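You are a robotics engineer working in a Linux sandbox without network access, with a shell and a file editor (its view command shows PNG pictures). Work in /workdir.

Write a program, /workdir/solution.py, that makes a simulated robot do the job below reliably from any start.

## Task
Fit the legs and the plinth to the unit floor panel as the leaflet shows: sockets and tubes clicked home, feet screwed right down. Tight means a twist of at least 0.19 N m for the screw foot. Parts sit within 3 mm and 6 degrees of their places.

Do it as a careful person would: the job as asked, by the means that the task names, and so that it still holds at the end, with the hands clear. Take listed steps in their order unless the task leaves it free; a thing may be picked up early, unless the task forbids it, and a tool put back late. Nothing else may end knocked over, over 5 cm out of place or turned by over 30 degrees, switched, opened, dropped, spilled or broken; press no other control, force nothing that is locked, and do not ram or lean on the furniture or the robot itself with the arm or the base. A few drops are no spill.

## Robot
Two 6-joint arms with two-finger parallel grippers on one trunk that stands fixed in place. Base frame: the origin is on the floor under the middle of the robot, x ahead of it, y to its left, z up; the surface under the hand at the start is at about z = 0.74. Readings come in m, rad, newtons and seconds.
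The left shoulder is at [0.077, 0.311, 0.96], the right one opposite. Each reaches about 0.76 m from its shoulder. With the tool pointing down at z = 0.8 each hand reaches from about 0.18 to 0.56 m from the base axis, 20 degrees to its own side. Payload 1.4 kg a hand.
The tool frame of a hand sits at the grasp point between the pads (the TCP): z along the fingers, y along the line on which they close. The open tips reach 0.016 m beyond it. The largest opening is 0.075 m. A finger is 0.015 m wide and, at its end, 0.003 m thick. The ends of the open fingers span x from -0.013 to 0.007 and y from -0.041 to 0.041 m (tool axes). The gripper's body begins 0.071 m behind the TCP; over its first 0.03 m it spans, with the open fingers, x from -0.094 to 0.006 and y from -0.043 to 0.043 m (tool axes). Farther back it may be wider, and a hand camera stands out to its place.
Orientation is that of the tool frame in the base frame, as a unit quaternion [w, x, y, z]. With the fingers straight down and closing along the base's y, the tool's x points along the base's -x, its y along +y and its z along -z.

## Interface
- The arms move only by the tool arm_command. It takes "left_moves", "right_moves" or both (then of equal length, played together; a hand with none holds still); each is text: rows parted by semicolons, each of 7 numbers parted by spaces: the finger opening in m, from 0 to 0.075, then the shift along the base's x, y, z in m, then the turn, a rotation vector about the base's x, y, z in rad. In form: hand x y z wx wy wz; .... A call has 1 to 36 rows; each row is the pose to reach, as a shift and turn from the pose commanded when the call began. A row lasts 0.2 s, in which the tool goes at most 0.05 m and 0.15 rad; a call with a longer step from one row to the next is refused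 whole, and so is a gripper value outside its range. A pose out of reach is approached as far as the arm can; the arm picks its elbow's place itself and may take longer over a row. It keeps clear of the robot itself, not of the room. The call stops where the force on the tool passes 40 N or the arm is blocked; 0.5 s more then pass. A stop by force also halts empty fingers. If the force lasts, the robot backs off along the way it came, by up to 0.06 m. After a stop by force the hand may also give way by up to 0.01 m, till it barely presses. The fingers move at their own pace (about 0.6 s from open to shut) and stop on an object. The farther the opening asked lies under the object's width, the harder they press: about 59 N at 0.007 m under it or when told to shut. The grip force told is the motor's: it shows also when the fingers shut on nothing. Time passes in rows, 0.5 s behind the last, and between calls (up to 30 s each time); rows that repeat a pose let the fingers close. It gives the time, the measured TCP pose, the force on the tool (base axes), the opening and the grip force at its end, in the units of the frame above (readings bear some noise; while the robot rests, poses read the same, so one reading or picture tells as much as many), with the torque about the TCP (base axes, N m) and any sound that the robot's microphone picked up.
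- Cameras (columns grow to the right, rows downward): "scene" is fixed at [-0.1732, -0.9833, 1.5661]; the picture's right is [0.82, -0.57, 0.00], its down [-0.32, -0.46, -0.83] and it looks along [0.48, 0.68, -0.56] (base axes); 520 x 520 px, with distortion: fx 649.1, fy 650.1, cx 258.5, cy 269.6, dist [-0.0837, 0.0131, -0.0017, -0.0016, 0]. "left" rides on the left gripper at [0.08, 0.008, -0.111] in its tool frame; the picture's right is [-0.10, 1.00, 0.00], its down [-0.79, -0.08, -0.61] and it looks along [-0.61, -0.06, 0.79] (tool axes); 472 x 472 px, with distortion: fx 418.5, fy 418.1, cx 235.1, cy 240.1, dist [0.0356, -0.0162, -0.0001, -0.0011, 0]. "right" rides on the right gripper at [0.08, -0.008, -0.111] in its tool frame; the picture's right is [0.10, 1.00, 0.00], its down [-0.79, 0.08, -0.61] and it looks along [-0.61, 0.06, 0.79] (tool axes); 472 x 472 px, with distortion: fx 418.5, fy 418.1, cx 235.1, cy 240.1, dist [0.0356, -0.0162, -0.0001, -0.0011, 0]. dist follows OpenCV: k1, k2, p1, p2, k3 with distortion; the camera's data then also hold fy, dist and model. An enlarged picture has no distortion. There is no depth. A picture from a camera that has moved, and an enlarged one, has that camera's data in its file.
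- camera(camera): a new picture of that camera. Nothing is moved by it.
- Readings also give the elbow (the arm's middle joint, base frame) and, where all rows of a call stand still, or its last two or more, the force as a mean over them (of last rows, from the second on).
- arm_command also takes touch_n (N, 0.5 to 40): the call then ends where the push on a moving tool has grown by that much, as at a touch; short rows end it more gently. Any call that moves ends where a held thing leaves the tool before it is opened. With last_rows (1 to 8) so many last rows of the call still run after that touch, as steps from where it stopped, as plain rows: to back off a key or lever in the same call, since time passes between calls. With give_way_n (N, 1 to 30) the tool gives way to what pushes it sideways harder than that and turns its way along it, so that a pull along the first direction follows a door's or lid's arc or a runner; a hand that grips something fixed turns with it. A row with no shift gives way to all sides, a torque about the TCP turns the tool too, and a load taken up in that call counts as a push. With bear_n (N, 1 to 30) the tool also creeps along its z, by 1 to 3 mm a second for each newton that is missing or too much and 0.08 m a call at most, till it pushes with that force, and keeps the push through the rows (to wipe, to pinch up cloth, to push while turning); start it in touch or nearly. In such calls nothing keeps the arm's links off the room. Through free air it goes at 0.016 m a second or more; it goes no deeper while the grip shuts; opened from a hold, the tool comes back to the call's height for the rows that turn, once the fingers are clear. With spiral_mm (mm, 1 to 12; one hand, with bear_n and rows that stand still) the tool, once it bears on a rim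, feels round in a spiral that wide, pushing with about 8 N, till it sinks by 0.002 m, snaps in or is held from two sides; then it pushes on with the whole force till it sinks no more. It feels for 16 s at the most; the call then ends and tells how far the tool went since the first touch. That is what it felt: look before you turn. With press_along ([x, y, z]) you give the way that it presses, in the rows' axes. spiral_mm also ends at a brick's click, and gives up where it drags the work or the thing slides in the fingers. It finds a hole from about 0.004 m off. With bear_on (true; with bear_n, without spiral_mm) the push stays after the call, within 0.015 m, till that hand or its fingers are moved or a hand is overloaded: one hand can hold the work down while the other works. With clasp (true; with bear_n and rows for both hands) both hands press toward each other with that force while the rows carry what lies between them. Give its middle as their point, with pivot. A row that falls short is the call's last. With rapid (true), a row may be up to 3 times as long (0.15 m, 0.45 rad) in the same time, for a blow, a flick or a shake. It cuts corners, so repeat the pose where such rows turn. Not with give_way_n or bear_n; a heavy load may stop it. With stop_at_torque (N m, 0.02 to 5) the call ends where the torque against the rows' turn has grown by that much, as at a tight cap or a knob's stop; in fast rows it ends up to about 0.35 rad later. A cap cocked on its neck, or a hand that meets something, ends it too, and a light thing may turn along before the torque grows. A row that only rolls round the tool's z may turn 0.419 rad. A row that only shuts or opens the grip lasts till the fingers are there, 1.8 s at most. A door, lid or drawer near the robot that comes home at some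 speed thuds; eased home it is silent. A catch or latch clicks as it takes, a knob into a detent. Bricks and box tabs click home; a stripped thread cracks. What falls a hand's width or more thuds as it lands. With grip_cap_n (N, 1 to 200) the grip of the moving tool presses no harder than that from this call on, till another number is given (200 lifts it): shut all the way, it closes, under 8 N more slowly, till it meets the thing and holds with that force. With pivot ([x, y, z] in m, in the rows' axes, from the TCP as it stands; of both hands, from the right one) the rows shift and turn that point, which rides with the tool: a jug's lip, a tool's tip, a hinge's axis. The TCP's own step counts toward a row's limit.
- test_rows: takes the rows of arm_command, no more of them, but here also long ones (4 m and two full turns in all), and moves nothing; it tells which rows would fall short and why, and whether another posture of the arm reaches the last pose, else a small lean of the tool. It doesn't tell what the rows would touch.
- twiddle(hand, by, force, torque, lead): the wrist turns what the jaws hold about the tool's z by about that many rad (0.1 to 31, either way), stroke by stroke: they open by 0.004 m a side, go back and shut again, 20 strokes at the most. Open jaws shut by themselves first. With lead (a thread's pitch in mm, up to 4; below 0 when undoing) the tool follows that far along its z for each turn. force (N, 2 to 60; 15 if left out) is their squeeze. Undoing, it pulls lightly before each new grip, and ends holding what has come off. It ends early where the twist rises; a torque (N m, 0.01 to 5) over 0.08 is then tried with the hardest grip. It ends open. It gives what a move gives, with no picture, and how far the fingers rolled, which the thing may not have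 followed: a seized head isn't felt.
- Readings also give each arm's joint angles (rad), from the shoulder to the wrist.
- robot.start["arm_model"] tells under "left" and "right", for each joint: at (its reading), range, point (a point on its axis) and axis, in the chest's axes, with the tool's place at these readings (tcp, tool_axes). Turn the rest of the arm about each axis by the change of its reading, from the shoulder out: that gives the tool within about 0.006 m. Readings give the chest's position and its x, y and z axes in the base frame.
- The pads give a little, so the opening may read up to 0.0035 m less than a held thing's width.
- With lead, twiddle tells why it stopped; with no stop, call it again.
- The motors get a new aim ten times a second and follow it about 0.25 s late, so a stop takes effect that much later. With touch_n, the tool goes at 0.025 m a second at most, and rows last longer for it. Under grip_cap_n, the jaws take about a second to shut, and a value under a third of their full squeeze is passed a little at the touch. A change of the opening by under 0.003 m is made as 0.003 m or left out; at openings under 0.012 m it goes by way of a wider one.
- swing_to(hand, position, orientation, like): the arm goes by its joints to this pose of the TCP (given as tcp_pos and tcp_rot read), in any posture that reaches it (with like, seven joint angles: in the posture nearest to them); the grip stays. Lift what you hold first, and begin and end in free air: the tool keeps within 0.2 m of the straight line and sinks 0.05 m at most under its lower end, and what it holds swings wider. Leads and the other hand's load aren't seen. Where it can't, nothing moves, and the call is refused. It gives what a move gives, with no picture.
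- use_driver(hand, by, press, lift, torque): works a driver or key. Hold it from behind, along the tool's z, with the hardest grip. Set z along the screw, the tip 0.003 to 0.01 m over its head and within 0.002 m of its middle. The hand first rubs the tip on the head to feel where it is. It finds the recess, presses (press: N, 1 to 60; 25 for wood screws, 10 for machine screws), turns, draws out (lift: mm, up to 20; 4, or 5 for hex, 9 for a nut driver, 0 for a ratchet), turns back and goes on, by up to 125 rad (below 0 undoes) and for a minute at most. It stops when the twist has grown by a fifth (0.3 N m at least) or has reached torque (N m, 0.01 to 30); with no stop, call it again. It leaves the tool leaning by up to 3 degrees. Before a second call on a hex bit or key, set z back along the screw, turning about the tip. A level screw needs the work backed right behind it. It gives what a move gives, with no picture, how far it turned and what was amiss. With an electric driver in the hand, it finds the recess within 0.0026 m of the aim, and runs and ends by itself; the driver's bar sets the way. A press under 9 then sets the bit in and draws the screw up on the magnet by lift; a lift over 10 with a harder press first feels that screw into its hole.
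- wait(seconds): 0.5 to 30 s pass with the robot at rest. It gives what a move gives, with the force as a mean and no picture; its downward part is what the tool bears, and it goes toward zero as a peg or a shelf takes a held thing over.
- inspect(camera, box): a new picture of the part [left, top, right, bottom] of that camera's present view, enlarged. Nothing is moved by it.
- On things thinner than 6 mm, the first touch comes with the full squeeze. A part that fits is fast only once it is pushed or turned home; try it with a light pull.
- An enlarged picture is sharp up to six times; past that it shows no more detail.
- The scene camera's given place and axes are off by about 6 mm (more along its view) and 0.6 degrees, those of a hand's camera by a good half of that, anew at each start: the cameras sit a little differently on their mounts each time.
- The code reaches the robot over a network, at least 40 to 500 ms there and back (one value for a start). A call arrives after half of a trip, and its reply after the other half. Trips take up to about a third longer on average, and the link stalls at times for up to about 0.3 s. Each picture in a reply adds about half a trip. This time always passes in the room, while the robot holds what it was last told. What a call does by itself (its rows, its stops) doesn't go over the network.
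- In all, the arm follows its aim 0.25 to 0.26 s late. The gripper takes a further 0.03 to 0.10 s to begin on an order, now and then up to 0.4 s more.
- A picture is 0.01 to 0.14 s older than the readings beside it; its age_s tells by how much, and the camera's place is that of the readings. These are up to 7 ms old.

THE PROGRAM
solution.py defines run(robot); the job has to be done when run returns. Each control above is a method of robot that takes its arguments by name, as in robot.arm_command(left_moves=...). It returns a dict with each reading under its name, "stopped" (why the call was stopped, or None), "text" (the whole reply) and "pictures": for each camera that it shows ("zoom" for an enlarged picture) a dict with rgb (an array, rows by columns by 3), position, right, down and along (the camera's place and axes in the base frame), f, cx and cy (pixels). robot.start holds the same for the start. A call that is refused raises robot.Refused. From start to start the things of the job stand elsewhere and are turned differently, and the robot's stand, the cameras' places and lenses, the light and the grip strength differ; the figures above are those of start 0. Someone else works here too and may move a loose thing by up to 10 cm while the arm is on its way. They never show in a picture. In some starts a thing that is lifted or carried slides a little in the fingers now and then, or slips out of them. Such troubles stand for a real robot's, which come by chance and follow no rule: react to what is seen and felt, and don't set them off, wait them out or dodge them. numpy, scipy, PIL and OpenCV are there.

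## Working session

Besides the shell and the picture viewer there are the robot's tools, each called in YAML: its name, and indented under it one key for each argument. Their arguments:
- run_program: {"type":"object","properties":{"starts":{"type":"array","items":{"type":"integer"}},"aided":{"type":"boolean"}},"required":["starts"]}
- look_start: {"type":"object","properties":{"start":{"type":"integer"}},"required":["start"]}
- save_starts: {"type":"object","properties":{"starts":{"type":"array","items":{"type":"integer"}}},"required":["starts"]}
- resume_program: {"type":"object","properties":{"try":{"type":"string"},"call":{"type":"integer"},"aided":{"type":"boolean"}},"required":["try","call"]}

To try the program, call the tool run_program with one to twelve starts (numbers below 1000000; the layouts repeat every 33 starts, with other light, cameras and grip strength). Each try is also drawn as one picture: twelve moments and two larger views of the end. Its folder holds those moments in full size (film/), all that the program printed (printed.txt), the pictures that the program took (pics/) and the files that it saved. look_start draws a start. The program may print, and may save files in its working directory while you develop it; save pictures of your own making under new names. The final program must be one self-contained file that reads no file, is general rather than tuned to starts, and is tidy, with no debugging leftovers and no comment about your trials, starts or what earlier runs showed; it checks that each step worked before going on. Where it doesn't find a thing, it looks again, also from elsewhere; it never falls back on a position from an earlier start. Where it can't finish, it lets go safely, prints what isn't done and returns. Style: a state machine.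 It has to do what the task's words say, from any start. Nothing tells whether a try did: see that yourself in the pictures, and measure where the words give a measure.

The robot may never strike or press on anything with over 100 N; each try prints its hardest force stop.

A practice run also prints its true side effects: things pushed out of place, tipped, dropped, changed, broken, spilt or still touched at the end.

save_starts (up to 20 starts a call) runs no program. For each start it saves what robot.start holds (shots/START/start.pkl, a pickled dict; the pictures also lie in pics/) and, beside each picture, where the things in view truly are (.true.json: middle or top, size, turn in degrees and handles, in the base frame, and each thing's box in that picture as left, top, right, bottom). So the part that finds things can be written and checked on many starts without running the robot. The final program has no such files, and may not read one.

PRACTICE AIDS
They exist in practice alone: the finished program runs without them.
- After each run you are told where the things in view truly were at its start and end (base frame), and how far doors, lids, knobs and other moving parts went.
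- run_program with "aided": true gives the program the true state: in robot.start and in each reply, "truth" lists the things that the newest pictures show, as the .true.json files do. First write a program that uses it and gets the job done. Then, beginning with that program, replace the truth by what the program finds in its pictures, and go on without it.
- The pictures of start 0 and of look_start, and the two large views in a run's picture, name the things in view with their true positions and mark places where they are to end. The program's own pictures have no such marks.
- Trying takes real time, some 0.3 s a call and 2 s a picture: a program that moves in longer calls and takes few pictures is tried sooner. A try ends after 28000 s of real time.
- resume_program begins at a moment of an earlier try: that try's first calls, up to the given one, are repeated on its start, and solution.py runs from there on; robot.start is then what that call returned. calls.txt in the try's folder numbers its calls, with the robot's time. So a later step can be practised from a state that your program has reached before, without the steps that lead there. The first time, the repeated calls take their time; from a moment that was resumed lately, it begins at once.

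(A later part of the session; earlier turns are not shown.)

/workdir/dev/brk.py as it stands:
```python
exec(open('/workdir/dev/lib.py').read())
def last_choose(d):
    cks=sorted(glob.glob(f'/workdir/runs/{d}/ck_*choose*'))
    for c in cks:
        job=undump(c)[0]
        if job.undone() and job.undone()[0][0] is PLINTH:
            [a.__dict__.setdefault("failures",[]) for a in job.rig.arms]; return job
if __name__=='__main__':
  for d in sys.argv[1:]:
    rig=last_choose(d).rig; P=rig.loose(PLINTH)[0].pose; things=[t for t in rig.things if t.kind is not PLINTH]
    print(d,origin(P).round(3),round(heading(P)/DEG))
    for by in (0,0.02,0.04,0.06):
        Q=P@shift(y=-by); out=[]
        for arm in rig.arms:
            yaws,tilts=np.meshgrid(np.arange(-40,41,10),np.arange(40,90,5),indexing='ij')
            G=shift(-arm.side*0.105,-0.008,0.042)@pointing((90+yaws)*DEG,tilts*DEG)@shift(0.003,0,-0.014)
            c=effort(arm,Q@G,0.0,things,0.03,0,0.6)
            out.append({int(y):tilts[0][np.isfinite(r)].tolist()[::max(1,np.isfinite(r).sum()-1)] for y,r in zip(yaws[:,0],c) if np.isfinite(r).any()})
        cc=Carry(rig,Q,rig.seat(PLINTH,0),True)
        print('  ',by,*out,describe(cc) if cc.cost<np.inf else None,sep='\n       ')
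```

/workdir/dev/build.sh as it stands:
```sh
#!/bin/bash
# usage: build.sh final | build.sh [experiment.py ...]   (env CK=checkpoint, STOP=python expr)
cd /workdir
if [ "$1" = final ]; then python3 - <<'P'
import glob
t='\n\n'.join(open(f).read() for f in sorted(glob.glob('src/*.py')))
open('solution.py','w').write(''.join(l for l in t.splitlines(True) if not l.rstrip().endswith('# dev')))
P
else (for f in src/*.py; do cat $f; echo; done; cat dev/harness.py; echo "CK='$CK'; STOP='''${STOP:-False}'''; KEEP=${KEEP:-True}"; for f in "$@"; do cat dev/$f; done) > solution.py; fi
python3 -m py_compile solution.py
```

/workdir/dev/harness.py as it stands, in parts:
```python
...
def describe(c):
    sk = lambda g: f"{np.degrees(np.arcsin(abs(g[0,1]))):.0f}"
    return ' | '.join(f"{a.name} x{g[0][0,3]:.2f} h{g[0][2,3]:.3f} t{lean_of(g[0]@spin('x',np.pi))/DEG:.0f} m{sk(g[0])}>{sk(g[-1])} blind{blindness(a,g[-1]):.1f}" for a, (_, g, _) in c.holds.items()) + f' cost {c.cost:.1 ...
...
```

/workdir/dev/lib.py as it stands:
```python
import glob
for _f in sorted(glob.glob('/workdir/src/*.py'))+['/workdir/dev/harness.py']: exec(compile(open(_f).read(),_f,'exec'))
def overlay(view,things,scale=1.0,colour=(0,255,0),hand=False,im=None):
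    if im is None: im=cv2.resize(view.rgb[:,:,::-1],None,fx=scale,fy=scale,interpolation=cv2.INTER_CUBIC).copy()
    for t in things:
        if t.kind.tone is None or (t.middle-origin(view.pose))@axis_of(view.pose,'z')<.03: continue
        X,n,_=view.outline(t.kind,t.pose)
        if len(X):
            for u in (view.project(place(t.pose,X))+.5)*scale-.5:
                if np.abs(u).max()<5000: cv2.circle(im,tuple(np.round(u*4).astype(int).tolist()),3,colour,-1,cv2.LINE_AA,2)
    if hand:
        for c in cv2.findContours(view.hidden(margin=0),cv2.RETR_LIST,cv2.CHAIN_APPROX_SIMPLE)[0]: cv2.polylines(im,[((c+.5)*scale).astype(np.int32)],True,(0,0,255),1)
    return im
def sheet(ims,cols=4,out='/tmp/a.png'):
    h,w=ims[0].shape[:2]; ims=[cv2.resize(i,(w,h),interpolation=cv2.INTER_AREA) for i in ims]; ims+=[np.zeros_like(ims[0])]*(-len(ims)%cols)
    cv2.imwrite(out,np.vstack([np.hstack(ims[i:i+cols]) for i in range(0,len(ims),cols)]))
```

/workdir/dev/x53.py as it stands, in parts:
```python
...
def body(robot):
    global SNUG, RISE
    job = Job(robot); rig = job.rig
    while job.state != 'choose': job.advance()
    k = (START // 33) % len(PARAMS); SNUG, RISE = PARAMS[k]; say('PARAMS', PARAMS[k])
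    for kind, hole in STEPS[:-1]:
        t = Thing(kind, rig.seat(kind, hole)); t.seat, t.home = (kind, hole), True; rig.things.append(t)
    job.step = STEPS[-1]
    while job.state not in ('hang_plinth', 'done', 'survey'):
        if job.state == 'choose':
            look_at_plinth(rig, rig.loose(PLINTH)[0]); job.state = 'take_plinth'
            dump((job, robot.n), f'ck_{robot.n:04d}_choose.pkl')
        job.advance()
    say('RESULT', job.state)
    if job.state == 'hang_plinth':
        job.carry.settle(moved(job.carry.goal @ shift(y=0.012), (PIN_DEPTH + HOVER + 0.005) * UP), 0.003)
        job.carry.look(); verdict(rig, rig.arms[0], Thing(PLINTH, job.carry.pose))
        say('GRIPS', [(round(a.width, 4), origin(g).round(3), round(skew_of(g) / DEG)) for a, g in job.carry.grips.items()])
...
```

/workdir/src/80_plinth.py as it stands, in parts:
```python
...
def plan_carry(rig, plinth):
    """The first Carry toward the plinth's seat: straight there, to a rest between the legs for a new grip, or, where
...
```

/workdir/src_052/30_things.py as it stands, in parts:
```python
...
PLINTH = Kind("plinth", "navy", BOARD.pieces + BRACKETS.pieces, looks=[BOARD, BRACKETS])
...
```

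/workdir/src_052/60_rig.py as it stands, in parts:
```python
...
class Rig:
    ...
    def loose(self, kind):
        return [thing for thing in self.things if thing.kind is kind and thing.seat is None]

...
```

```bash
cd /workdir; cat > /tmp/t2.py <<'E'
exec(open('/workdir/dev/brk.py').read().split("if __name__")[0])
def say(*a): pass
seen={}
for d in sorted(os.listdir('/workdir/runs'),reverse=True):
    if d[:3]>'052' or d[:3]<'044': continue
    L=int(d.split('start')[1].split('_')[0])%33
    if L in seen: continue
    try: job=last_choose(d)
    except Exception as e: continue
    if job is None: continue
    rig=job.rig
    try: k=plan_carry(rig,rig.loose(PLINTH)[0]); s=describe(k)
    except Exception as e: s=str(e)
    seen[L]=(d,s)
for L in sorted(seen): print(L,*seen[L])
E
python3 /tmp/t2.py | sed 's/blind...//g'; sed -i 's/global SNUG, RISE/pass/; s/k = (START.*$/pass/' dev/x53.py; dev/build.sh x53.py
```

```text
0 049_start33 right x0.14 h0.110 t80 m30>30  | left x-0.15 h0.086 t68 m20>20  cost 6.4 z0.80 final
1 049_start34 right x0.14 h0.100 t72 m35>35  | left x-0.15 h0.076 t68 m20>20  cost 6.7 z0.80 final
2 049_start35 right x0.15 h0.086 t68 m25>25  | left x-0.15 h0.085 t72 m25>25  cost 5.0 z0.80 final
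3 046_start69 right x0.14 h0.110 t80 m45>30  | left x-0.15 h0.090 t56 m5>5  cost 10.6 z0.80 final
4 052_start103 right x0.15 h0.087 t64 m20>20  | left x-0.15 h0.069 t60 m20>20  cost 4.0 z0.80 final
5 051_start38 right x0.15 h0.109 t44 m20>20  | left x-0.15 h0.069 t60 m5>5  cost 3.0 z0.80 final
6 049_start39 right x0.15 h0.069 t60 m10>10  | left x-0.15 h0.086 t68 m25>25  cost 3.6 z0.80 final
7 049_start40 right x0.15 h0.090 t56 m10>10  | left x-0.15 h0.067 t64 m20>20  cost 3.3 z0.80 final
8 052_start107 right x0.15 h0.069 t60 m25>25  | left x-0.15 h0.086 t68 m15>15  cost 4.1 z0.80 final
9 049_start42 right x0.15 h0.086 t40 m10>10  | left x-0.15 h0.086 t68 m25>25  cost 3.6 z0.80 final
10 049_start43 right x0.15 h0.074 t44 m5>5  | left x-0.14 h0.098 t76 m40>30  cost 6.3 z0.80 final
11 052_start110 right x0.15 h0.076 t68 m25>25  | left x-0.15 h0.085 t72 m10>10  cost 4.3 z0.80 final
12 052_start111 right x0.14 h0.100 t72 m30>30  | left x-0.14 h0.086 t68 m30>30  cost 7.2 z0.91 rest
13 049_start46 right x0.14 h0.098 t76 m30>30  | left x-0.15 h0.069 t60 m10>10  cost 4.8 z0.80 final
14 049_start47 right x0.15 h0.069 t60 m5>5  | left x-0.14 h0.085 t72 m30>30  cost 4.2 z0.80 final
15 052_start114 right x0.13 h0.111 t76 m60>60  | left x-0.13 h0.111 t76 m55>55  cost 33.8 z0.74 rest
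16 051_start49 right x0.15 h0.074 t44 m5>5  | left x-0.14 h0.085 t72 m35>30  cost 5.4 z0.80 final
17 051_start50 right x0.15 h0.070 t56 m20>20  | left x-0.15 h0.069 t60 m10>10  cost 3.0 z0.80 final
18 051_start51 right x0.15 h0.069 t60 m25>25  | left x-0.15 h0.090 t56 m5>5  cost 3.6 z0.80 final
20 051_start53 right x0.15 h0.067 t64 m5>5  | left x-0.15 h0.070 t56 m20>20  cost 3.3 z0.80 final
21 052_start120 right x0.14 h0.098 t76 m30>30  | left x-0.15 h0.090 t56 m10>10  cost 4.9 z0.80 final
22 051_start55 right x0.15 h0.098 t76 m25>25  | left x-0.15 h0.090 t56 m10>10  cost 4.0 z0.80 final
23 046_start89 right x0.15 h0.086 t68 m25>25  | left x-0.15 h0.087 t64 m15>15  cost 4.4 z0.80 final
24 052_start123 right x0.15 h0.076 t68 m15>15  | left x-0.15 h0.102 t64 m25>25  cost 4.9 z0.80 final
25 047_start91 right x0.15 h0.111 t40 m10>10  | left x-0.15 h0.090 t56 m10>10  cost 3.1 z0.80 rest
26 046_start92 right x0.15 h0.090 t56 m5>5  | left x-0.14 h0.110 t80 m40>30  cost 8.3 z0.80 final
27 052_start126 right x0.14 h0.077 t64 m30>30  | left x-0.14 h0.087 t64 m30>30  cost 5.2 z0.91 rest
28 051_start61 right x0.15 h0.108 t48 m10>10  | left x-0.15 h0.076 t68 m25>25  cost 3.5 z0.80 final
29 052_start128 right x0.15 h0.079 t60 m20>20  | left x-0.14 h0.085 t72 m30>30  cost 4.7 z0.80 final
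30 051_start63 right x0.15 h0.109 t44 m20>20  | left x-0.15 h0.090 t56 m5>5  cost 2.9 z0.80 final
31 052_start130 right x0.14 h0.110 t80 m45>30  | left x-0.14 h0.100 t72 m35>35  cost 14.7 z0.80 final
32 046_start98 right x0.15 h0.086 t68 m15>15  | left x-0.14 h0.098 t76 m30>30  cost 5.5 z0.80 final
```

run_program:
  starts: [31,64,97,130,163,15,48,81,114]
  aided: true

```text
start 31: the program ran to its end; ended at 344 s after 149 calls; force stops 0; side effects: leg plinth is still touched; picture: runs/055_start31/film.png
truly, at the start (base frame, m): unit floor panel middle [0.549, -0.106, 0.749], turned -90.0 degrees; plinth clip middle [0.389, 0.01, 0.748], turned 164.0 degrees; plinth clip middle [0.408, -0.586, 0.748], turned -81.0 degrees; short navy plinth middle [0.738, -0.044, 0.805], turned -84.0 degrees; leg socket middle [0.555, 0.328, 0.758], turned 135.0 degrees; leg tube middle [0.376, 0.139, 0.756], turned 84.0 degrees; screw foot middle [0.422, 0.331, 0.76], turned 54.0 degrees; leg socket middle [0.524, -0.313, 0.768], turned -97.0 degrees; leg tube middle [0.379, -0.302, 0.756], turned -14.0 degrees; screw foot middle [0.75, -0.411, 0.76], turned -62.0 degrees; leg tube middle [0.395, 0.199, 0.79], turned -76.0 degrees; screw foot middle [0.698, 0.209, 0.76], turned -162.0 degrees; leg socket middle [0.513, -0.4, 0.768], turned -97.0 degrees; leg tube middle [0.389, -0.436, 0.756], turned -82.0 degrees; screw foot middle [0.372, -0.198, 0.76], turned 154.0 degrees; leg parts holder middle [0.562, -0.362, 0.751], turned -97.0 degrees
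truly, at the end (base frame, m): unit floor panel middle [0.549, -0.106, 0.749], turned -90.0 degrees; plinth clip middle [0.389, 0.01, 0.748], turned 164.0 degrees; plinth clip middle [0.408, -0.586, 0.748], turned -81.0 degrees; short navy plinth middle [0.659, -0.108, 0.846], turned -90.0 degrees; leg socket middle [0.555, 0.328, 0.758], turned 135.0 degrees; leg tube middle [0.376, 0.139, 0.756], turned 84.0 degrees; screw foot middle [0.422, 0.331, 0.76], turned 54.0 degrees; leg socket middle [0.522, -0.314, 0.768], turned -96.0 degrees; leg tube middle [0.379, -0.302, 0.756], turned -14.0 degrees; screw foot middle [0.75, -0.411, 0.76], turned -62.0 degrees; leg socket middle [0.484, 0.101, 0.759], turned -59.0 degrees; screw foot middle [0.698, 0.209, 0.76], turned -162.0 degrees; leg socket middle [0.513, -0.401, 0.768], turned -96.0 degrees; leg tube middle [0.389, -0.436, 0.756], turned -82.0 degrees; screw foot middle [0.372, -0.198, 0.76], turned 154.0 degrees; plinth holder middle [0.746, -0.043, 0.754], turned -85.0 degrees

start 64: the program ran to its end; ended at 338 s after 161 calls; force stops 0; side effects: none; picture: runs/055_start64/film.png
truly, at the start (base frame, m): unit floor panel middle [0.549, -0.106, 0.749], turned -90.0 degrees; plinth clip middle [0.389, 0.01, 0.748], turned 164.0 degrees; plinth clip middle [0.408, -0.586, 0.748], turned -81.0 degrees; short navy plinth middle [0.738, -0.044, 0.805], turned -84.0 degrees; leg socket middle [0.555, 0.328, 0.758], turned 135.0 degrees; leg tube middle [0.376, 0.139, 0.756], turned 84.0 degrees; screw foot middle [0.422, 0.331, 0.76], turned 54.0 degrees; leg socket middle [0.524, -0.313, 0.768], turned -97.0 degrees; leg tube middle [0.379, -0.302, 0.756], turned -14.0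 degrees; screw foot middle [0.75, -0.411, 0.76], turned -62.0 degrees; leg socket middle [0.484, 0.101, 0.759], turned -59.0 degrees; leg tube middle [0.395, 0.199, 0.79], turned -76.0 degrees; screw foot middle [0.698, 0.209, 0.76], turned -162.0 degrees; leg socket middle [0.513, -0.4, 0.768], turned -97.0 degrees; leg tube middle [0.389, -0.436, 0.756], turned -82.0 degrees; screw foot middle [0.372, -0.198, 0.76], turned 154.0 degrees
truly, at the end (base frame, m): unit floor panel middle [0.549, -0.106, 0.749], turned -90.0 degrees; plinth clip middle [0.389, 0.01, 0.748], turned 164.0 degrees; plinth clip middle [0.408, -0.586, 0.748], turned -81.0 degrees; short navy plinth middle [0.743, -0.06, 0.805], turned -65.0 degrees; leg socket middle [0.555, 0.328, 0.758], turned 135.0 degrees; leg tube middle [0.376, 0.139, 0.756], turned 84.0 degrees; screw foot middle [0.422, 0.331, 0.76], turned 54.0 degrees; leg socket middle [0.521, -0.314, 0.768], turned -102.0 degrees; leg tube middle [0.379, -0.302, 0.756], turned -14.0 degrees; screw foot middle [0.75, -0.411, 0.76], turned -62.0 degrees; leg socket middle [0.484, 0.101, 0.759], turned -59.0 degrees; screw foot middle [0.698, 0.209, 0.76], turned -162.0 degrees; leg socket middle [0.513, -0.401, 0.768], turned -96.0 degrees; leg tube middle [0.389, -0.436, 0.756], turned -82.0 degrees; screw foot middle [0.372, -0.198, 0.76], turned 154.0 degrees; leg parts holder middle [0.584, 0.145, 0.751], turned -92.0 degrees
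take_plinth: a part slipped out of the left hand

start 97: the program ran to its end; ended at 263 s after 148 calls; force stops 0; side effects: leg plinth is still touched; picture: runs/055_start97/film.png
truly, at the start (base frame, m): unit floor panel middle [0.549, -0.106, 0.749], turned -90.0 degrees; plinth clip middle [0.389, 0.01, 0.748], turned 164.0 degrees; plinth clip middle [0.408, -0.586, 0.748], turned -81.0 degrees; short navy plinth middle [0.738, -0.044, 0.805], turned -84.0 degrees; leg socket middle [0.555, 0.328, 0.758], turned 135.0 degrees; leg tube middle [0.376, 0.139, 0.756], turned 84.0 degrees; screw foot middle [0.422, 0.331, 0.76], turned 54.0 degrees; leg socket middle [0.524, -0.313, 0.768], turned -97.0 degrees; leg tube middle [0.379, -0.302, 0.756], turned -14.0 degrees; screw foot middle [0.75, -0.411, 0.76], turned -62.0 degrees; leg socket middle [0.484, 0.101, 0.759], turned -59.0 degrees; leg tube middle [0.395, 0.199, 0.79], turned -76.0 degrees; screw foot middle [0.698, 0.209, 0.76], turned -162.0 degrees; leg socket middle [0.513, -0.4, 0.768], turned -97.0 degrees; leg tube middle [0.389, -0.436, 0.756], turned -82.0 degrees; screw foot middle [0.372, -0.198, 0.76], turned 154.0 degrees
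truly, at the end (base frame, m): unit floor panel middle [0.549, -0.106, 0.749], turned -90.0 degrees; plinth clip middle [0.389, 0.01, 0.748], turned 164.0 degrees; plinth clip middle [0.408, -0.586, 0.748], turned -81.0 degrees; short navy plinth middle [0.658, -0.108, 0.843], turned -90.0 degrees; leg socket middle [0.555, 0.328, 0.758], turned 135.0 degrees; leg tube middle [0.376, 0.139, 0.756], turned 84.0 degrees; screw foot middle [0.422, 0.331, 0.76], turned 54.0 degrees; leg socket middle [0.524, -0.313, 0.768], turned -97.0 degrees; leg tube middle [0.379, -0.302, 0.756], turned -14.0 degrees; screw foot middle [0.75, -0.411, 0.76], turned -62.0 degrees; leg tube middle [0.395, 0.199, 0.79], turned -76.0 degrees; screw foot middle [0.698, 0.209, 0.76], turned -162.0 degrees; leg socket middle [0.513, -0.4, 0.768], turned -97.0 degrees; leg tube middle [0.389, -0.436, 0.756], turned -82.0 degrees; screw foot middle [0.372, -0.198, 0.76], turned 154.0 degrees; leg parts holder middle [0.584, 0.145, 0.751], turned -92.0 degrees

start 130: the program ran to its end; ended at 358 s after 163 calls; force stops 0; side effects: none; picture: runs/055_start130/film.png
truly, at the start (base frame, m): unit floor panel middle [0.549, -0.106, 0.749], turned -90.0 degrees; plinth clip middle [0.389, 0.01, 0.748], turned 164.0 degrees; plinth clip middle [0.408, -0.586, 0.748], turned -81.0 degrees; short navy plinth middle [0.738, -0.044, 0.805], turned -84.0 degrees; leg socket middle [0.555, 0.328, 0.758], turned 135.0 degrees; leg tube middle [0.376, 0.139, 0.756], turned 84.0 degrees; leg socket middle [0.524, -0.313, 0.768], turned -97.0 degrees; leg tube middle [0.379, -0.302, 0.756], turned -14.0 degrees; screw foot middle [0.75, -0.411, 0.76], turned -62.0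 degrees; leg socket middle [0.484, 0.101, 0.759], turned -59.0 degrees; leg tube middle [0.395, 0.199, 0.79], turned -76.0 degrees; screw foot middle [0.698, 0.209, 0.76], turned -162.0 degrees; leg socket middle [0.513, -0.4, 0.768], turned -97.0 degrees; leg tube middle [0.389, -0.436, 0.756], turned -82.0 degrees; screw foot middle [0.372, -0.198, 0.76], turned 154.0 degrees; leg parts holder middle [0.584, 0.145, 0.751], turned -92.0 degrees
truly, at the end (base frame, m): unit floor panel middle [0.549, -0.106, 0.749], turned -90.0 degrees; plinth clip middle [0.389, 0.01, 0.748], turned 164.0 degrees; plinth clip middle [0.408, -0.586, 0.748], turned -81.0 degrees; short navy plinth middle [0.628, -0.089, 0.771], turned -80.0 degrees; leg socket middle [0.555, 0.328, 0.758], turned 135.0 degrees; leg tube middle [0.376, 0.139, 0.756], turned 84.0 degrees; screw foot middle [0.422, 0.331, 0.76], turned 54.0 degrees; leg socket middle [0.524, -0.313, 0.768], turned -97.0 degrees; leg tube middle [0.379, -0.302, 0.756], turned -14.0 degrees; screw foot middle [0.75, -0.411, 0.76], turned -62.0 degrees; leg socket middle [0.484, 0.101, 0.759], turned -59.0 degrees; leg tube middle [0.395, 0.199, 0.79], turned -76.0 degrees; screw foot middle [0.698, 0.209, 0.76], turned -162.0 degrees; leg socket middle [0.513, -0.4, 0.768], turned -97.0 degrees; leg tube middle [0.389, -0.436, 0.756], turned -82.0 degrees; screw foot middle [0.372, -0.198, 0.76], turned 154.0 degrees
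take_plinth: a part slipped out of the right hand
recover: a part slipped out of the left hand

start 163: the program ran to its end; ended at 306 s after 157 calls; force stops 0; side effects: none; picture: runs/055_start163/film.png
truly, at the start (base frame, m): unit floor panel middle [0.549, -0.106, 0.749], turned -90.0 degrees; plinth clip middle [0.389, 0.01, 0.748], turned 164.0 degrees; plinth clip middle [0.408, -0.586, 0.748], turned -81.0 degrees; short navy plinth middle [0.738, -0.044, 0.805], turned -84.0 degrees; leg socket middle [0.555, 0.328, 0.758], turned 135.0 degrees; leg tube middle [0.376, 0.139, 0.756], turned 84.0 degrees; screw foot middle [0.422, 0.331, 0.76], turned 54.0 degrees; leg socket middle [0.524, -0.313, 0.768], turned -97.0 degrees; leg tube middle [0.379, -0.302, 0.756], turned -14.0 degrees; screw foot middle [0.75, -0.411, 0.76], turned -62.0 degrees; leg socket middle [0.484, 0.101, 0.759], turned -59.0 degrees; leg tube middle [0.395, 0.199, 0.79], turned -76.0 degrees; screw foot middle [0.698, 0.209, 0.76], turned -162.0 degrees; leg socket middle [0.513, -0.4, 0.768], turned -97.0 degrees; leg tube middle [0.389, -0.436, 0.756], turned -82.0 degrees; screw foot middle [0.372, -0.198, 0.76], turned 154.0 degrees
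truly, at the end (base frame, m): unit floor panel middle [0.549, -0.106, 0.749], turned -90.0 degrees; plinth clip middle [0.389, 0.01, 0.748], turned 164.0 degrees; plinth clip middle [0.408, -0.586, 0.748], turned -81.0 degrees; short navy plinth middle [0.735, -0.207, 0.77], turned -86.0 degrees; leg socket middle [0.555, 0.328, 0.758], turned 135.0 degrees; leg tube middle [0.376, 0.139, 0.756], turned 84.0 degrees; leg socket middle [0.523, -0.313, 0.768], turned -97.0 degrees; leg tube middle [0.379, -0.302, 0.756], turned -14.0 degrees; screw foot middle [0.75, -0.411, 0.76], turned -62.0 degrees; leg socket middle [0.484, 0.101, 0.759], turned -59.0 degrees; leg tube middle [0.395, 0.199, 0.79], turned -76.0 degrees; screw foot middle [0.698, 0.209, 0.76], turned -162.0 degrees; leg socket middle [0.513, -0.4, 0.768], turned -97.0 degrees; leg tube middle [0.389, -0.436, 0.756], turned -82.0 degrees; screw foot middle [0.372, -0.198, 0.76], turned 154.0 degrees; leg parts holder middle [0.584, 0.145, 0.751], turned -92.0 degrees
take_plinth: a part slipped out of the right hand
recover: a part slipped out of the left hand

start 15: the program ran to its end; ended at 483 s after 200 calls; force stops 0; side effects: leg plinth is still touched; picture: runs/055_start15/film.png
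truly, at the start (base frame, m): unit floor panel middle [0.495, -0.1, 0.749], turned -90.0 degrees; plinth clip middle [0.47, -0.524, 0.748], turned 94.0 degrees; short navy plinth middle [0.758, -0.09, 0.8], turned -86.0 degrees; leg socket middle [0.502, 0.291, 0.758], turned 89.0 degrees; leg tube middle [0.352, 0.111, 0.756], turned 38.0 degrees; screw foot middle [0.605, 0.321, 0.76], turned -165.0 degrees; leg socket middle [0.48, -0.321, 0.768], turned -90.0 degrees; leg tube middle [0.323, -0.166, 0.756], turned 83.0 degrees; screw foot middle [0.386, -0.442, 0.76], turned -84.0 degrees; leg socket middle [0.427, 0.11, 0.759], turned 4.0 degrees; leg tube middle [0.41, 0.251, 0.756], turned 71.0 degrees; screw foot middle [0.675, 0.151, 0.76], turned 148.0 degrees; leg socket middle [0.48, -0.409, 0.768], turned -90.0 degrees; leg tube middle [0.34, -0.333, 0.756], turned 120.0 degrees; screw foot middle [0.681, -0.418, 0.76], turned 61.0 degrees; leg parts holder middle [0.525, 0.165, 0.751], turned -90.0 degrees
truly, at the end (base frame, m): unit floor panel middle [0.495, -0.1, 0.749], turned -90.0 degrees; plinth clip middle [0.39, 0.401, 0.748], turned 53.0 degrees; plinth clip middle [0.47, -0.524, 0.748], turned 94.0 degrees; short navy plinth middle [0.602, -0.1, 0.846], turned -90.0 degrees; leg socket middle [0.502, 0.291, 0.758], turned 89.0 degrees; leg tube middle [0.352, 0.111, 0.756], turned 38.0 degrees; screw foot middle [0.605, 0.321, 0.76], turned -165.0 degrees; leg socket middle [0.48, -0.321, 0.768], turned -90.0 degrees; leg tube middle [0.323, -0.166, 0.756], turned 83.0 degrees; screw foot middle [0.386, -0.442, 0.76], turned -84.0 degrees; leg socket middle [0.427, 0.11, 0.759], turned 4.0 degrees; leg tube middle [0.41, 0.251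, 0.756], turned 71.0 degrees; screw foot middle [0.685, 0.147, 0.76], turned 147.0 degrees; leg socket middle [0.48, -0.409, 0.768], turned -90.0 degrees; leg tube middle [0.34, -0.333, 0.756], turned 120.0 degrees; screw foot middle [0.681, -0.418, 0.76], turned 61.0 degrees

start 48: the program ran to its end; ended at 391 s after 173 calls; force stops 0; side effects: leg plinth is still touched; picture: runs/055_start48/film.png
truly, at the start (base frame, m): unit floor panel middle [0.495, -0.1, 0.749], turned -90.0 degrees; plinth clip middle [0.39, 0.401, 0.748], turned 53.0 degrees; plinth clip middle [0.47, -0.524, 0.748], turned 94.0 degrees; short navy plinth middle [0.758, -0.09, 0.8], turned -86.0 degrees; leg tube middle [0.352, 0.111, 0.756], turned 38.0 degrees; screw foot middle [0.605, 0.321, 0.76], turned -165.0 degrees; leg socket middle [0.48, -0.321, 0.768], turned -90.0 degrees; leg tube middle [0.323, -0.166, 0.756], turned 83.0 degrees; screw foot middle [0.386, -0.442, 0.76], turned -84.0 degrees; leg socket middle [0.427, 0.11, 0.759], turned 4.0 degrees; leg tube middle [0.41, 0.251, 0.756], turned 71.0 degrees; screw foot middle [0.675, 0.151, 0.76], turned 148.0 degrees; leg socket middle [0.48, -0.409, 0.768], turned -90.0 degrees; leg tube middle [0.34, -0.333, 0.756], turned 120.0 degrees; screw foot middle [0.681, -0.418, 0.76], turned 61.0 degrees; leg parts holder middle [0.524, -0.365, 0.751], turned -90.0 degrees
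truly, at the end (base frame, m): unit floor panel middle [0.495, -0.1, 0.749], turned -90.0 degrees; plinth clip middle [0.39, 0.401, 0.748], turned 53.0 degrees; plinth clip middle [0.47, -0.524, 0.748], turned 94.0 degrees; short navy plinth middle [0.603, -0.101, 0.848], turned -90.0 degrees; leg socket middle [0.502, 0.291, 0.758], turned 89.0 degrees; leg tube middle [0.352, 0.111, 0.756], turned 38.0 degrees; screw foot middle [0.605, 0.321, 0.76], turned -165.0 degrees; leg socket middle [0.476, -0.322, 0.768], turned -88.0 degrees; leg tube middle [0.323, -0.166, 0.756], turned 83.0 degrees; screw foot middle [0.386, -0.442, 0.76], turned -84.0 degrees; leg socket middle [0.427, 0.11, 0.759], turned 4.0 degrees; leg tube middle [0.41, 0.251, 0.756], turned 71.0 degrees; screw foot middle [0.675, 0.151, 0.76], turned 148.0 degrees; leg socket middle [0.478, -0.41, 0.768], turned -88.0 degrees; leg tube middle [0.34, -0.333, 0.756], turned 120.0 degrees; screw foot middle [0.681, -0.418, 0.76], turned 61.0 degrees

start 81: the program ran to its end; ended at 333 s after 168 calls; force stops 0; side effects: leg plinth is still touched; picture: runs/055_start81/film.png
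truly, at the start (base frame, m): unit floor panel middle [0.495, -0.1, 0.749], turned -90.0 degrees; plinth clip middle [0.39, 0.401, 0.748], turned 53.0 degrees; plinth clip middle [0.47, -0.524, 0.748], turned 94.0 degrees; short navy plinth middle [0.758, -0.09, 0.8], turned -86.0 degrees; leg socket middle [0.502, 0.291, 0.758], turned 89.0 degrees; leg tube middle [0.352, 0.111, 0.756], turned 38.0 degrees; screw foot middle [0.605, 0.321, 0.76], turned -165.0 degrees; leg socket middle [0.48, -0.321, 0.768], turned -90.0 degrees; leg tube middle [0.323, -0.166, 0.756], turned 83.0 degrees; screw foot middle [0.386, -0.442, 0.76], turned -84.0 degrees; leg socket middle [0.427, 0.11, 0.759], turned 4.0 degrees; leg tube middle [0.41, 0.251, 0.756], turned 71.0 degrees; screw foot middle [0.675, 0.151, 0.76], turned 148.0 degrees; leg socket middle [0.48, -0.409, 0.768], turned -90.0 degrees; leg tube middle [0.34, -0.333, 0.756], turned 120.0 degrees; screw foot middle [0.681, -0.418, 0.76], turned 61.0 degrees
truly, at the end (base frame, m): unit floor panel middle [0.495, -0.1, 0.749], turned -90.0 degrees; plinth clip middle [0.39, 0.401, 0.748], turned 53.0 degrees; plinth clip middle [0.47, -0.524, 0.748], turned 94.0 degrees; short navy plinth middle [0.603, -0.102, 0.851], turned -90.0 degrees; leg socket middle [0.502, 0.291, 0.758], turned 89.0 degrees; leg tube middle [0.352, 0.111, 0.756], turned 38.0 degrees; screw foot middle [0.605, 0.321, 0.76], turned -165.0 degrees; leg socket middle [0.48, -0.321, 0.768], turned -90.0 degrees; leg tube middle [0.323, -0.166, 0.756], turned 83.0 degrees; screw foot middle [0.386, -0.442, 0.76], turned -84.0 degrees; leg socket middle [0.427, 0.11, 0.759], turned 4.0 degrees; leg tube middle [0.41, 0.251, 0.756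], turned 71.0 degrees; leg socket middle [0.48, -0.409, 0.768], turned -90.0 degrees; leg tube middle [0.34, -0.333, 0.756], turned 120.0 degrees; screw foot middle [0.681, -0.418, 0.76], turned 61.0 degrees; leg parts holder middle [0.524, -0.365, 0.751], turned -90.0 degrees

start 114: the program ran to its end; ended at 368 s after 177 calls; force stops 0; side effects: leg plinth holder was pushed out of place; picture: runs/055_start114/film.png
truly, at the start (base frame, m): unit floor panel middle [0.495, -0.1, 0.749], turned -90.0 degrees; plinth clip middle [0.39, 0.401, 0.748], turned 53.0 degrees; plinth clip middle [0.47, -0.524, 0.748], turned 94.0 degrees; short navy plinth middle [0.758, -0.09, 0.8], turned -86.0 degrees; leg socket middle [0.502, 0.291, 0.758], turned 89.0 degrees; leg tube middle [0.352, 0.111, 0.756], turned 38.0 degrees; screw foot middle [0.605, 0.321, 0.76], turned -165.0 degrees; leg socket middle [0.48, -0.321, 0.768], turned -90.0 degrees; leg tube middle [0.323, -0.166, 0.756], turned 83.0 degrees; screw foot middle [0.386, -0.442, 0.76], turned -84.0 degrees; leg tube middle [0.41, 0.251, 0.756], turned 71.0 degrees; screw foot middle [0.675, 0.151, 0.76], turned 148.0 degrees; leg socket middle [0.48, -0.409, 0.768], turned -90.0 degrees; leg tube middle [0.34, -0.333, 0.756], turned 120.0 degrees; screw foot middle [0.681, -0.418, 0.76], turned 61.0 degrees; leg parts holder middle [0.524, -0.365, 0.751], turned -90.0 degrees
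truly, at the end (base frame, m): unit floor panel middle [0.491, -0.099, 0.749], turned -90.0 degrees; plinth clip middle [0.39, 0.401, 0.748], turned 53.0 degrees; plinth clip middle [0.47, -0.524, 0.748], turned 94.0 degrees; short navy plinth middle [0.683, -0.166, 0.76], turned -60.0 degrees; leg tube middle [0.352, 0.111, 0.756], turned 38.0 degrees; screw foot middle [0.605, 0.321, 0.76], turned -165.0 degrees; leg socket middle [0.48, -0.321, 0.768], turned -90.0 degrees; leg tube middle [0.323, -0.166, 0.756], turned 83.0 degrees; screw foot middle [0.386, -0.442, 0.76], turned -84.0 degrees; leg socket middle [0.427, 0.11, 0.759], turned 4.0 degrees; leg tube middle [0.41, 0.251, 0.756], turned 71.0 degrees; screw foot middle [0.675, 0.151, 0.76], turned 148.0 degrees; leg socket middle [0.48, -0.409, 0.768], turned -90.0 degrees; leg tube middle [0.34, -0.333, 0.756], turned 120.0 degrees; screw foot middle [0.681, -0.418, 0.76], turned 61.0 degrees; leg parts holder middle [0.525, 0.165, 0.751], turned -90.0 degrees
take_plinth: a part slipped out of the left hand
recover: a part slipped out of the right hand
```

```bash
cd /workdir; for s in 31 97 64 130 163 114; do echo == $s; sed -n '/CARRY/,/SETBACK/p' runs/055_start$s/trace.txt | grep -v 'settle\|relocate' | sed 's/blind...//g; s/array//g' | cut -c1-150 | head -32; done; cat dev/bite.py
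```

```text
== 31
[118 276s] CARRY right x0.14 h0.110 t80 m45>25  | left x-0.14 h0.098 t76 m30>30  cost 13.2 z0.80 final
[121 288s]   board right [ 9. -1. -3. -8.  3. -5.] 52 0.7600
[123 295s]   board left [-0. -4. -2.  3.  6. -7.] 122 0.7100
[132 314s]   shut [(0.0393, 0.0381, ([ -9.,  -4., -25.,   1.,  57.,  -9.])), (0.0315, 0.0285, ([ -1.,  -3.,   0.,  -8.,   1., -10.]))]
[133 316s]   clasped [(0.0394, ([-11.,  -3., -30.,   1.,  70.,  -5.])), (0.0313, ([ -1.,  -2.,  -1.,  -9.,   2., -11.]))]
[135 318s]   TRUE short navy plinth [ 7.4  6.5 -1.8] yaw 6 tilt 2 panel [0.549, -0.106] -90.0000
[137 323s]   carried [0.0309, 0.031] [-2.  1. -2. 44. 15.  3.]
[138 326s]   carried [0.0293, 0.0297] [-3. -3.  0. 32. 10. 15.]
[139 328s]   carried [0.0281, 0.0295] [-3. -4. -3. 35. 11. 19.]
[140 331s]   carried [0.026, 0.0295] [-5. -3. -4. 29. 21. 15.]
[141 333s]   carried [0.0243, 0.029] [-5. -6. -5. 14. 18. 22.]
[142 335s]   carried [0.0229, 0.0286] [-5. -4. -8. 25. 15. 22.]
[143 335s]   board left [-6. -0.  3. -9. 44.  6.] 173 0.7200
[144 335s]   board right [ -1.  -1.   4. -18.  41.   5.] 180 0.7400
[144 335s] RESULT hang_plinth
[147 341s]   board left [-3.  0. -1. -2.  3. -1.] 178 0.7300
[148 341s]   board right [ 3.  1.  0. -9.  2. -0.] 172 0.7400
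[149 341s]   TRUE short navy plinth [2.5 2.8 0.4] yaw 0 tilt 1 panel [0.549, -0.106] -90.0000
[149 341s] GRIPS [(0.0226, ([0.155, 0.004, 0.077]), 28), (0.0282, ([-0.138,  0.003,  0.097]), 25)]
[149 341s] cpu 27.5473
== 97
[118 213s] CARRY right x0.14 h0.110 t80 m45>30  | left x-0.14 h0.100 t72 m35>35  cost 14.5 z0.80 final
[121 223s]   board right [ 7.  2.  0. -7.  9. -5.] 52 0.7800
[123 229s]   board left [-5.  0. -0. -0. 17.  5.] 127 0.8000
[130 241s]   shut [(0.0389, 0.0381, ([ -5.,  -5., -14.,   1.,  20.,   4.])), (0.0312, 0.0312, ([ -2.,  -1.,   1.,  -9.,   5., -13.]))]
[131 242s]   clasped [(0.0389, ([ -6.,   0., -11.,   2.,  20.,  12.])), (0.031, ([ -2.,  -1.,   2., -11.,   4., -14.]))]
[133 244s]   TRUE short navy plinth [5.9 4.4 1.2] yaw 7 tilt 0 panel [0.549, -0.106] -90.0000
[135 249s]   carried [0.0348, 0.0295] [ 1. -6. -4. 14.  0. 15.]
[136 250s]   carried [0.0328, 0.0297] [-0. -5. -1.  0.  1. 13.]
[137 252s]   carried [0.031, 0.0295] [-1. -6. -2. -5.  2.  8.]
[138 253s]   carried [0.0295, 0.0293] [-0. -5. -0. -2. -5.  8.]
[139 255s]   carried [0.0282, 0.029] [-0. -5. -1. -4. -5. 14.]
[140 256s]   carried [0.0275, 0.0286] [  2.  -7.   1.  -9. -14.  20.]
[141 256s]   board left [ -7.  -0.   1. -17.  12.  21.] 111 0.7500
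[142 256s]   board right [-3.  2.  1. -7. 29. 29.] 163 0.6900
[142 256s] RESULT hang_plinth
[146 262s]   board left [-3.  0. -0. -1.  2.  3.] 168 0.7700
[147 262s]   board right [ 2.  0. -1.  3. 20. -2.] 165 0.7100
[148 262s]   TRUE short navy plinth [2.3 2.8 0.6] yaw 0 tilt 1 panel [0.549, -0.106] -90.0000
[148 262s] GRIPS [(0.0264, ([0.149, 0.004, 0.095]), 33), (0.0286, ([-0.143,  0.002,  0.101]), 29)]
[148 262s] cpu 25.9031
== 64
[118 236s] CARRY right x0.14 h0.110 t80 m45>30  | left x-0.14 h0.100 t72 m35>35  cost 13.9 z0.80 final
[121 247s]   board right [ 9.  0. -2. -4.  8.  3.] 61 0.9400
[123 254s]   board left [-2. -2. -0.  2. 15.  5.] 148 0.8000
[132 272s]   ! arm_command stopped in row 1 (right hand): the held thing left the tool; the commanded pose is now the measured one | stopped in row 1 
[132 272s]   shut [(0.0371, 0.0381, ([ -7.,  -5., -27.,   2.,  34.,  -1.])), (0.0301, 0.0312, ([ -5.,   1.,   2.,  -6.,  15., -14.]))]
[133 273s]   ! arm_command stopped in row 1 (right hand): the held thing left the tool; the commanded pose is now the measured one | stopped in row 1 
[133 273s]   clasped [(0.0371, ([ -8.,  -1., -27.,   4.,  40.,   5.])), (0.0301, ([ -6.,  -0.,   0.,  -6.,  18., -17.]))]
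[134 275s]   ! arm_command stopped in row 4 (right hand): the held thing left the tool; the commanded pose is now the measured one | stopped in row 4 
[135 275s]   TRUE short navy plinth [ 2.2  8.7 -8.7] yaw 11 tilt 2 panel [0.549, -0.106] -90.0000
[137 281s]   ! arm_command stopped in row 4 (left hand): the held thing left the tool; the commanded pose is now the measured one | stopped in row 4 (
[137 281s] SETBACK take_plinth a part slipped out of the left hand 
== 130
[118 247s] CARRY right x0.14 h0.110 t80 m45>30  | left x-0.14 h0.100 t72 m35>35  cost 14.2 z0.80 final
[121 259s]   board right [ 6.  0. -2. -3.  7. -5.] 50 0.7800
[123 265s]   board left [-3. -2. -1.  2. 14.  4.] 130 0.7600
[129 277s]   shut [(0.0394, 0.0381, ([ -2.,  -0., -12.,   0.,  20., -14.])), (0.0316, 0.0312, ([-1.,  1., -1., -2.,  1., -7.]))]
[130 279s]   clasped [(0.0398, ([ -2.,   2., -12.,   1.,  22., -11.])), (0.0316, ([ -2.,  -1.,  -0.,  -1.,   3., -13.]))]
[132 280s]   TRUE short navy plinth [ 5.1  5.7 -1.6] yaw 7 tilt 1 panel [0.549, -0.106] -90.0000
[134 285s]   carried [0.0339, 0.0316] [-3.  0. -2. 24. 11.  5.]
[135 288s]   carried [0.032, 0.0304] [-0. -2.  2. 11. -1. 13.]
[136 290s]   carried [0.0289, 0.03] [-2. -6. -2.  3.  9. 21.]
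[137 292s]   ! arm_command stopped in row 3 (right hand): the held thing left the tool; the commanded pose is now the measured one | stopped in row 3 
[137 292s] SETBACK take_plinth a part slipped out of the right hand 
== 163
[118 227s] CARRY right x0.14 h0.110 t80 m45>30  | left x-0.14 h0.111 t76 m30>30  cost 14.6 z0.80 final
[121 238s]   board right [ 8.  3.  0. -6. 12. -4.] 52 0.7600
[123 243s]   board left [-4.  0. -2.  0. 13.  2.] 94 0.9400
[130 256s]   shut [(0.0384, 0.0381, ([-6., -3., -8., 12., 23., 23.])), (0.0286, 0.0285, ([-0.,  1.,  2., -8.,  2., -8.]))]
[131 258s]   clasped [(0.0385, ([ -6.,  -2., -10.,  19.,  -3.,  35.])), (0.0286, ([ -1.,  -1.,   2.,  -9.,   2., -12.]))]
[133 259s]   TRUE short navy plinth [ 4.6  4.5 -5. ] yaw 7 tilt 1 panel [0.549, -0.106] -90.0000
[134 261s]   ! arm_command None | right hand out of reach, approached as far as the arm can: row 4 (row 4: the arm is stretched; short by 0.021 m and 
[135 263s]   carried [0.0354, 0.0292] [ 14.  -2.  43.  52. -62.  -5.]
[136 263s]   board left [-12.   1.   2. -17.  39. -14.] 152 0.8300
[137 263s]   board right [ -2.   3.  -2. -16.  56. -13.] 134 0.7900
[138 266s]   ! arm_command None | left hand out of reach, approached as far as the arm can: row 2 (row 2: the arm is stretched; short by 0.02 m and 0.
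[138 266s]   carried [0.0336, 0.0292] [  31.   30.  119.  306. -131.   -2.]
[139 266s]   board left [-10.   3.  -5.  34.  16. -16.] 91 0.8400
[140 266s]   board right [ 6. 10.  6. 40. 10. -7.] 194 0.7700
[141 269s]   ! arm_command None | right hand out of reach, approached as far as the arm can: row 8 (row 8: the arm is stretched; short by 0.004 m and 
[141 269s]   carried [0.0332, 0.0287] [  32.   13.   83.   95. -123.    6.]
[142 269s]   slid? [  8.  -7.  -8.  12. -84.  33.] 88 0.8400 near 48 0.4700
[142 269s]   board left [  8.  -7.  -8.  12. -84.  33.] 88 0.8400
[143 269s]   slid? [   5.  -10.   -4.   40. -110.   13.] 80 0.4000 near 77 0.3300
[143 269s]   board right [  4.  -0.   3.  30. -28.  26.] 77 0.3300
[144 272s]   ! arm_command None | right hand out of reach, approached as far as the arm can: row 1 (row 1: the arm is stretched; short by 0.021 m and 
[144 272s]   carried [0.0336, 0.0286] [  56.    8.   72.   39. -225.   68.]
[145 272s]   board left [-2. -1.  2. -5. 13. -3.] 94 0.8700
[146 272s]   slid? [ -0.  -7.   9.  35. -35. -26.] 71 0.3900 near 63 0.3900
[146 272s]   board right [ -5.  -2.   7.   6. -15.   3.] 63 0.3900
[147 276s]   ! arm_command stopped in row 7 (left hand): the held thing left the tool; the commanded pose is now the measured one | stopped in row 7 (
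[147 276s] SETBACK take_plinth a part slipped out of the right hand 
== 114
[119 226s] CARRY right x0.13 h0.100 t72 m55>55  | left x-0.14 h0.113 t72 m50>50  cost 27.0 z0.74 rest
[122 249s]   board right [ 2.  4. -1.  7. 16.  3.] 68 0.7700
[124 255s]   board left [ 2.  1. -3. 14.  9.  3.] 44 0.7700
[130 266s]   shut [(0.0495, 0.0483, ([ -3.,  -6., -14.,  -5.,  32., -16.])), (0.0403, 0.0426, ([-3., -5.,  1.,  1., 10.,  1.]))]
[131 268s]   clasped [(0.0481, ([ -3.,  -6., -17.,  -1.,  15.,  -3.])), (0.0432, ([ -6., -14.,  -1., -12.,   1., -40.]))]
[132 273s]   slid [(0.0393, 0.0391, 57, 56), (0.0403, 0.0344, 49, 50)] [-2. -2. -5. 25. 15. -4.]
[133 273s]   slid? [ -7.  -2.   1. -12.   4. -12.] 65 0.5300 near 78 0.5200
[133 273s]   board left [-2. -2.  7.  4. 26. 23.] 78 0.5200
[134 273s]   slid? [  0.  -0.   9.  36.  12. -17.] 61 0.3500 near 71 0.4200
[134 273s]   board right [ 1.  1. 10. 21. 21.  1.] 71 0.4200
[142 293s] CARRY right x0.14 h0.085 t72 m40>20  | left x-0.15 h0.086 t68 m25>25  cost 7.6 z0.80 final
[145 304s]   board right [  2.  -1.  -0. -13.  29.  -8.] 142 0.7100
[147 309s]   board left [ 1. -5. -2. -6. 19. -2.] 155 0.7200
[153 321s]   shut [(0.0343, 0.0344, ([  1.,  -1.,  -6.,  -4., -12.,  -2.])), (0.0235, 0.026, ([-1., -2., -0., -6., 13.,  2.]))]
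[154 322s]   clasped [(0.0343, ([  1.,  -0.,  -5.,  -3., -11.,  -2.])), (0.0235, ([-1., -2.,  0., -6., 12.,  3.]))]
[156 324s]   TRUE short navy plinth [3.1 8.3 2. ] yaw 5 tilt 1 panel [0.495, -0.1] -90.0000
[158 329s]   carried [0.0354, 0.0225] [ -3.   3.  -2. -16.   7. -38.]
[159 331s]   carried [0.0334, 0.0223] [  1.   7.  -6.  47.   7. -32.]
[160 333s]   carried [0.0324, 0.0221] [ 10.  -2.   4. -32. -47.  -2.]
[161 334s]   carried [0.0315, 0.0228] [ 16.  -3.  12. -26. -72.  -0.]
[162 334s]   slid? [ 13.  -7. -13.  71. -88.  10.] 97 0.3800 near 48 0.2000
[162 334s]   board left [ 0. -0. -1. -4. -1. -7.] 48 0.2000
[163 334s]   slid? [  6. -17. -28. -10. -88.  40.] 57 0.2800 near 38 0.1600
[163 334s]   board right [10. -6. -3. -8.  7.  7.] 38 0.1600
[164 339s]   carried [0.0301, 0.023] [  22.   -6.   15.  -40. -106.   17.]
[165 339s]   slid? [ 12.  -4.  -8.  96. -79.  31.] 83 0.3100 near 56 0.2200
[165 339s]   board left [ -4. -10.   4.   2.   2.   6.] 56 0.2200
[166 339s]   slid? [  0. -17. -15. -17.   5. -15.] 34 0.1300 near 24 0.0900
[166 339s]   board right [  5.   2.   2.  -5.   4. -11.] 24 0.0900
[167 345s]   ! arm_command stopped in row 8 (left hand): the held thing left the tool; the commanded pose is now the measured one | stopped in row 8 (
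[167 345s] SETBACK take_plinth a part slipped out of the left hand 
# bite.py run_start from to : finger tips in the true plinth's frame
exec(open('/workdir/dev/lib.py').read())
run,a,b=sys.argv[1],int(sys.argv[2]),int(sys.argv[3])
cks=[f for f in sorted(glob.glob(f'/workdir/runs/{run}/ck_*.pkl')) if int(f.split('ck_')[1][:4])<=a]
job=undump(cks[-1])[0]; rig=job.rig; L=pickle.load(open(f'/workdir/runs/{run}/log.pkl','rb')); P=None
for i in range(a,b+1):
    n,kw,d=L[i-1]
    for t in d.get('truth') or []:
        if 'navy' in t['name']: P=shift(*t['centre'])@spin('z',t['yaw']*DEG)@shift(*-PLINTH.middle); tt=t
    if n!='arm_command' or P is None: continue
    out=[]; pos=[]
    for arm in rig.arms:
        arm.note(d); T=arm.forward(arm.true(arm.read,np.zeros(6))); G=inverse(P)@T; w=arm.width; pos.append(origin(T))
        tips=place(G,np.array([(-0.003,s*w/2,0.016) for s in (-1,1)])); tips=tips[np.argsort(tips[:,1])]
        cmd=kw.get(arm.name+'_moves','0').split(';')[-1].split()[0]
        out.append(f"{arm.name[0]} w{w*1e3:.1f}/{float(cmd)*1e3:.0f} skew{skew_of(G)/DEG:.0f} near{(150-abs(tips[0,0])*1e3):.0f},{tips[0,1]*1e3:.0f},{tips[0,2]*1e3:.0f} far{(150-abs(tips[1,0])*1e3):.0f},{tips[1,1]*1e3:.0f},{tips[1,2]*1e3:.0f} gf{d[arm.name+'_gripper_force']}")
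    print(i,*out,f'sep {norm(pos[0]-pos[1])*1e3:.0f}',tt['centre'],tt['tilt'],sep=' | ')
```

```bash
cd /workdir; sed -n 1,110p src/60_rig.py
```

```text
# ---------------------------------------------------------------- moving and looking

class Rig:
    """Both arms with their cameras, and what is known of the things around them."""

    def __init__(self, robot):
        self.robot = robot
        self.arms = [Arm(name, robot.start) for name in ("right", "left")]
        self.casts = {"right": 0.3, "left": 0.3}
        self.frames = {name: picture["rgb"].shape[:2] for name, picture in robot.start["pictures"].items()}
        self.latest = {}
        self.panel, self.clicks = None, 0
        self.things = [Thing(PLATFORM, shift())]

    def other(self, arm):
        return self.arms[1 - self.arms.index(arm)]

    def obstacles(self, *left_out):
        return [thing for thing in self.things if thing not in left_out]

    def loose(self, kind):
        return [thing for thing in self.things if thing.kind is kind and thing.seat is None]

    def fitted(self, kind=None, hole=None):
        return [thing for thing in self.things if thing.seat and kind in (None, thing.kind) and hole in (None, thing.seat[1])]

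    def seat(self, kind, hole):
        return self.panel.pose @ (PLINTH_SEAT if kind is PLINTH else shift(*HOLES[hole] + SEATS[kind][0] * UP))

    def place_panel(self, pose):
        """Takes a new pose of the panel, and with it of all that is fitted to it."""
        change = shift(*origin(pose)[:2], self.panel.pose[2, 3]) @ spin("z", heading(pose)) @ inverse(self.panel.pose)
        for thing in [self.panel] + self.fitted():
            thing.pose = change @ thing.pose

    def resting(self, arm):
        return np.array([0.45 * arm.side, -0.2, 0.25, 1.35, 0, 0])

    def park(self, arm):
        if np.abs(arm.joints - self.resting(arm)).max() > 0.2:
            self.travel(arm, self.resting(arm), hold=0, alone=False)

    def move(self, paths, hold=2, **options):
        reply = drive(self.robot, paths, hold, **options)
        self.clicks += "snap" in reply["text"] or "click" in reply["text"]
        for arm in paths:
            if arm.load and arm.width < arm.held_width - 0.005:
                where, arm.load = origin(arm.tool), None
                raise Setback(f"a part slipped out of the {arm.name} hand", where)
        return reply

    def slide(self, arm, *tools, step=0.012, hold=2):
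        """Goes straight from pose to pose."""
        path = np.vstack([glide(start, end, step) for start, end in zip((arm.tool,) + tools, tools)])
        return self.move({arm: arm.solve(path)[0]}, hold)

    def back_off(self, arm):
        """Draws the hand away from what it is close to."""
        arm.push = None
        tools = way_out(arm.tool, LIFT)
        if clearance(arm, arm.joints, self.things, load=arm.load) < 0.015 and arm.solve(np.array(tools))[1].min() > 0:
            self.slide(arm, *tools)

    def set_jaws(self, openings, squeeze=FIRM):
        for arm, opening in openings.items():
            arm.opening = opening
        reply = self.robot.arm_command(**{arm.name + "_moves": as_rows(arm.opening, np.zeros((1, 6))) for arm in openings},
                                       grip_cap_n=int(squeeze))
        for arm in openings:
            arm.note(reply)

    def travel(self, arm, goal, hold=2, alone=True):
        """Goes to the joint angles through free air, slowly at the end so that no joint coasts."""
        if alone:
            self.park(self.other(arm))
        for _ in range(4):
            path = route(arm, goal, self.things + [arm_as_thing(self.other(arm))], 100)
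            if path is None:
                self.back_off(arm)
                continue
            last_step = goal - np.vstack([arm.joints, path])[-2]
            if not self.move({arm: np.vstack([path[:-1], goal - np.outer((0.45, 0.15, 0), last_step)])}, hold)["stopped"]:
                return
        raise Setback(f"no free way for the {arm.name} arm")

    def settle(self, arm, tool, within=0.0007):
        """Nudges the arm until the tool is at the pose."""
        for _ in range(3):
            miss = between(arm.tool, tool)
            if norm(miss[:3]) < within and norm(miss[3:]) < 12 * within:
                break
            self.move({arm: arm.solve(tool)[0]})

    def look(self, arm, at=None, field=0.14):
        """A picture by the arm's camera; or an enlarged one that spans so wide a field at a point."""
        box = np.array([0, 0, *self.frames[arm.name][::-1]])
        if at is not None:
            whole = self.latest[arm.name]
            seen = place(inverse(arm.tool @ arm.mount), at[None])[0]
            half = np.clip(whole.focal * field / 2 / seen[2], 45, box[2] / 2)
            middle = np.clip(whole.centre + whole.focal * seen[:2] / seen[2], half, box[2:] - half)
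            box = np.r_[middle - half, middle + half].round()
        picture = self.robot.inspect(camera=arm.name, box=[int(edge) for edge in box])["pictures"]["zoom"]
        view = View(picture, arm, self.casts[arm.name])
        if at is None:
            self.latest[arm.name] = view
        else:
            view.white = whole.white
        return view
```

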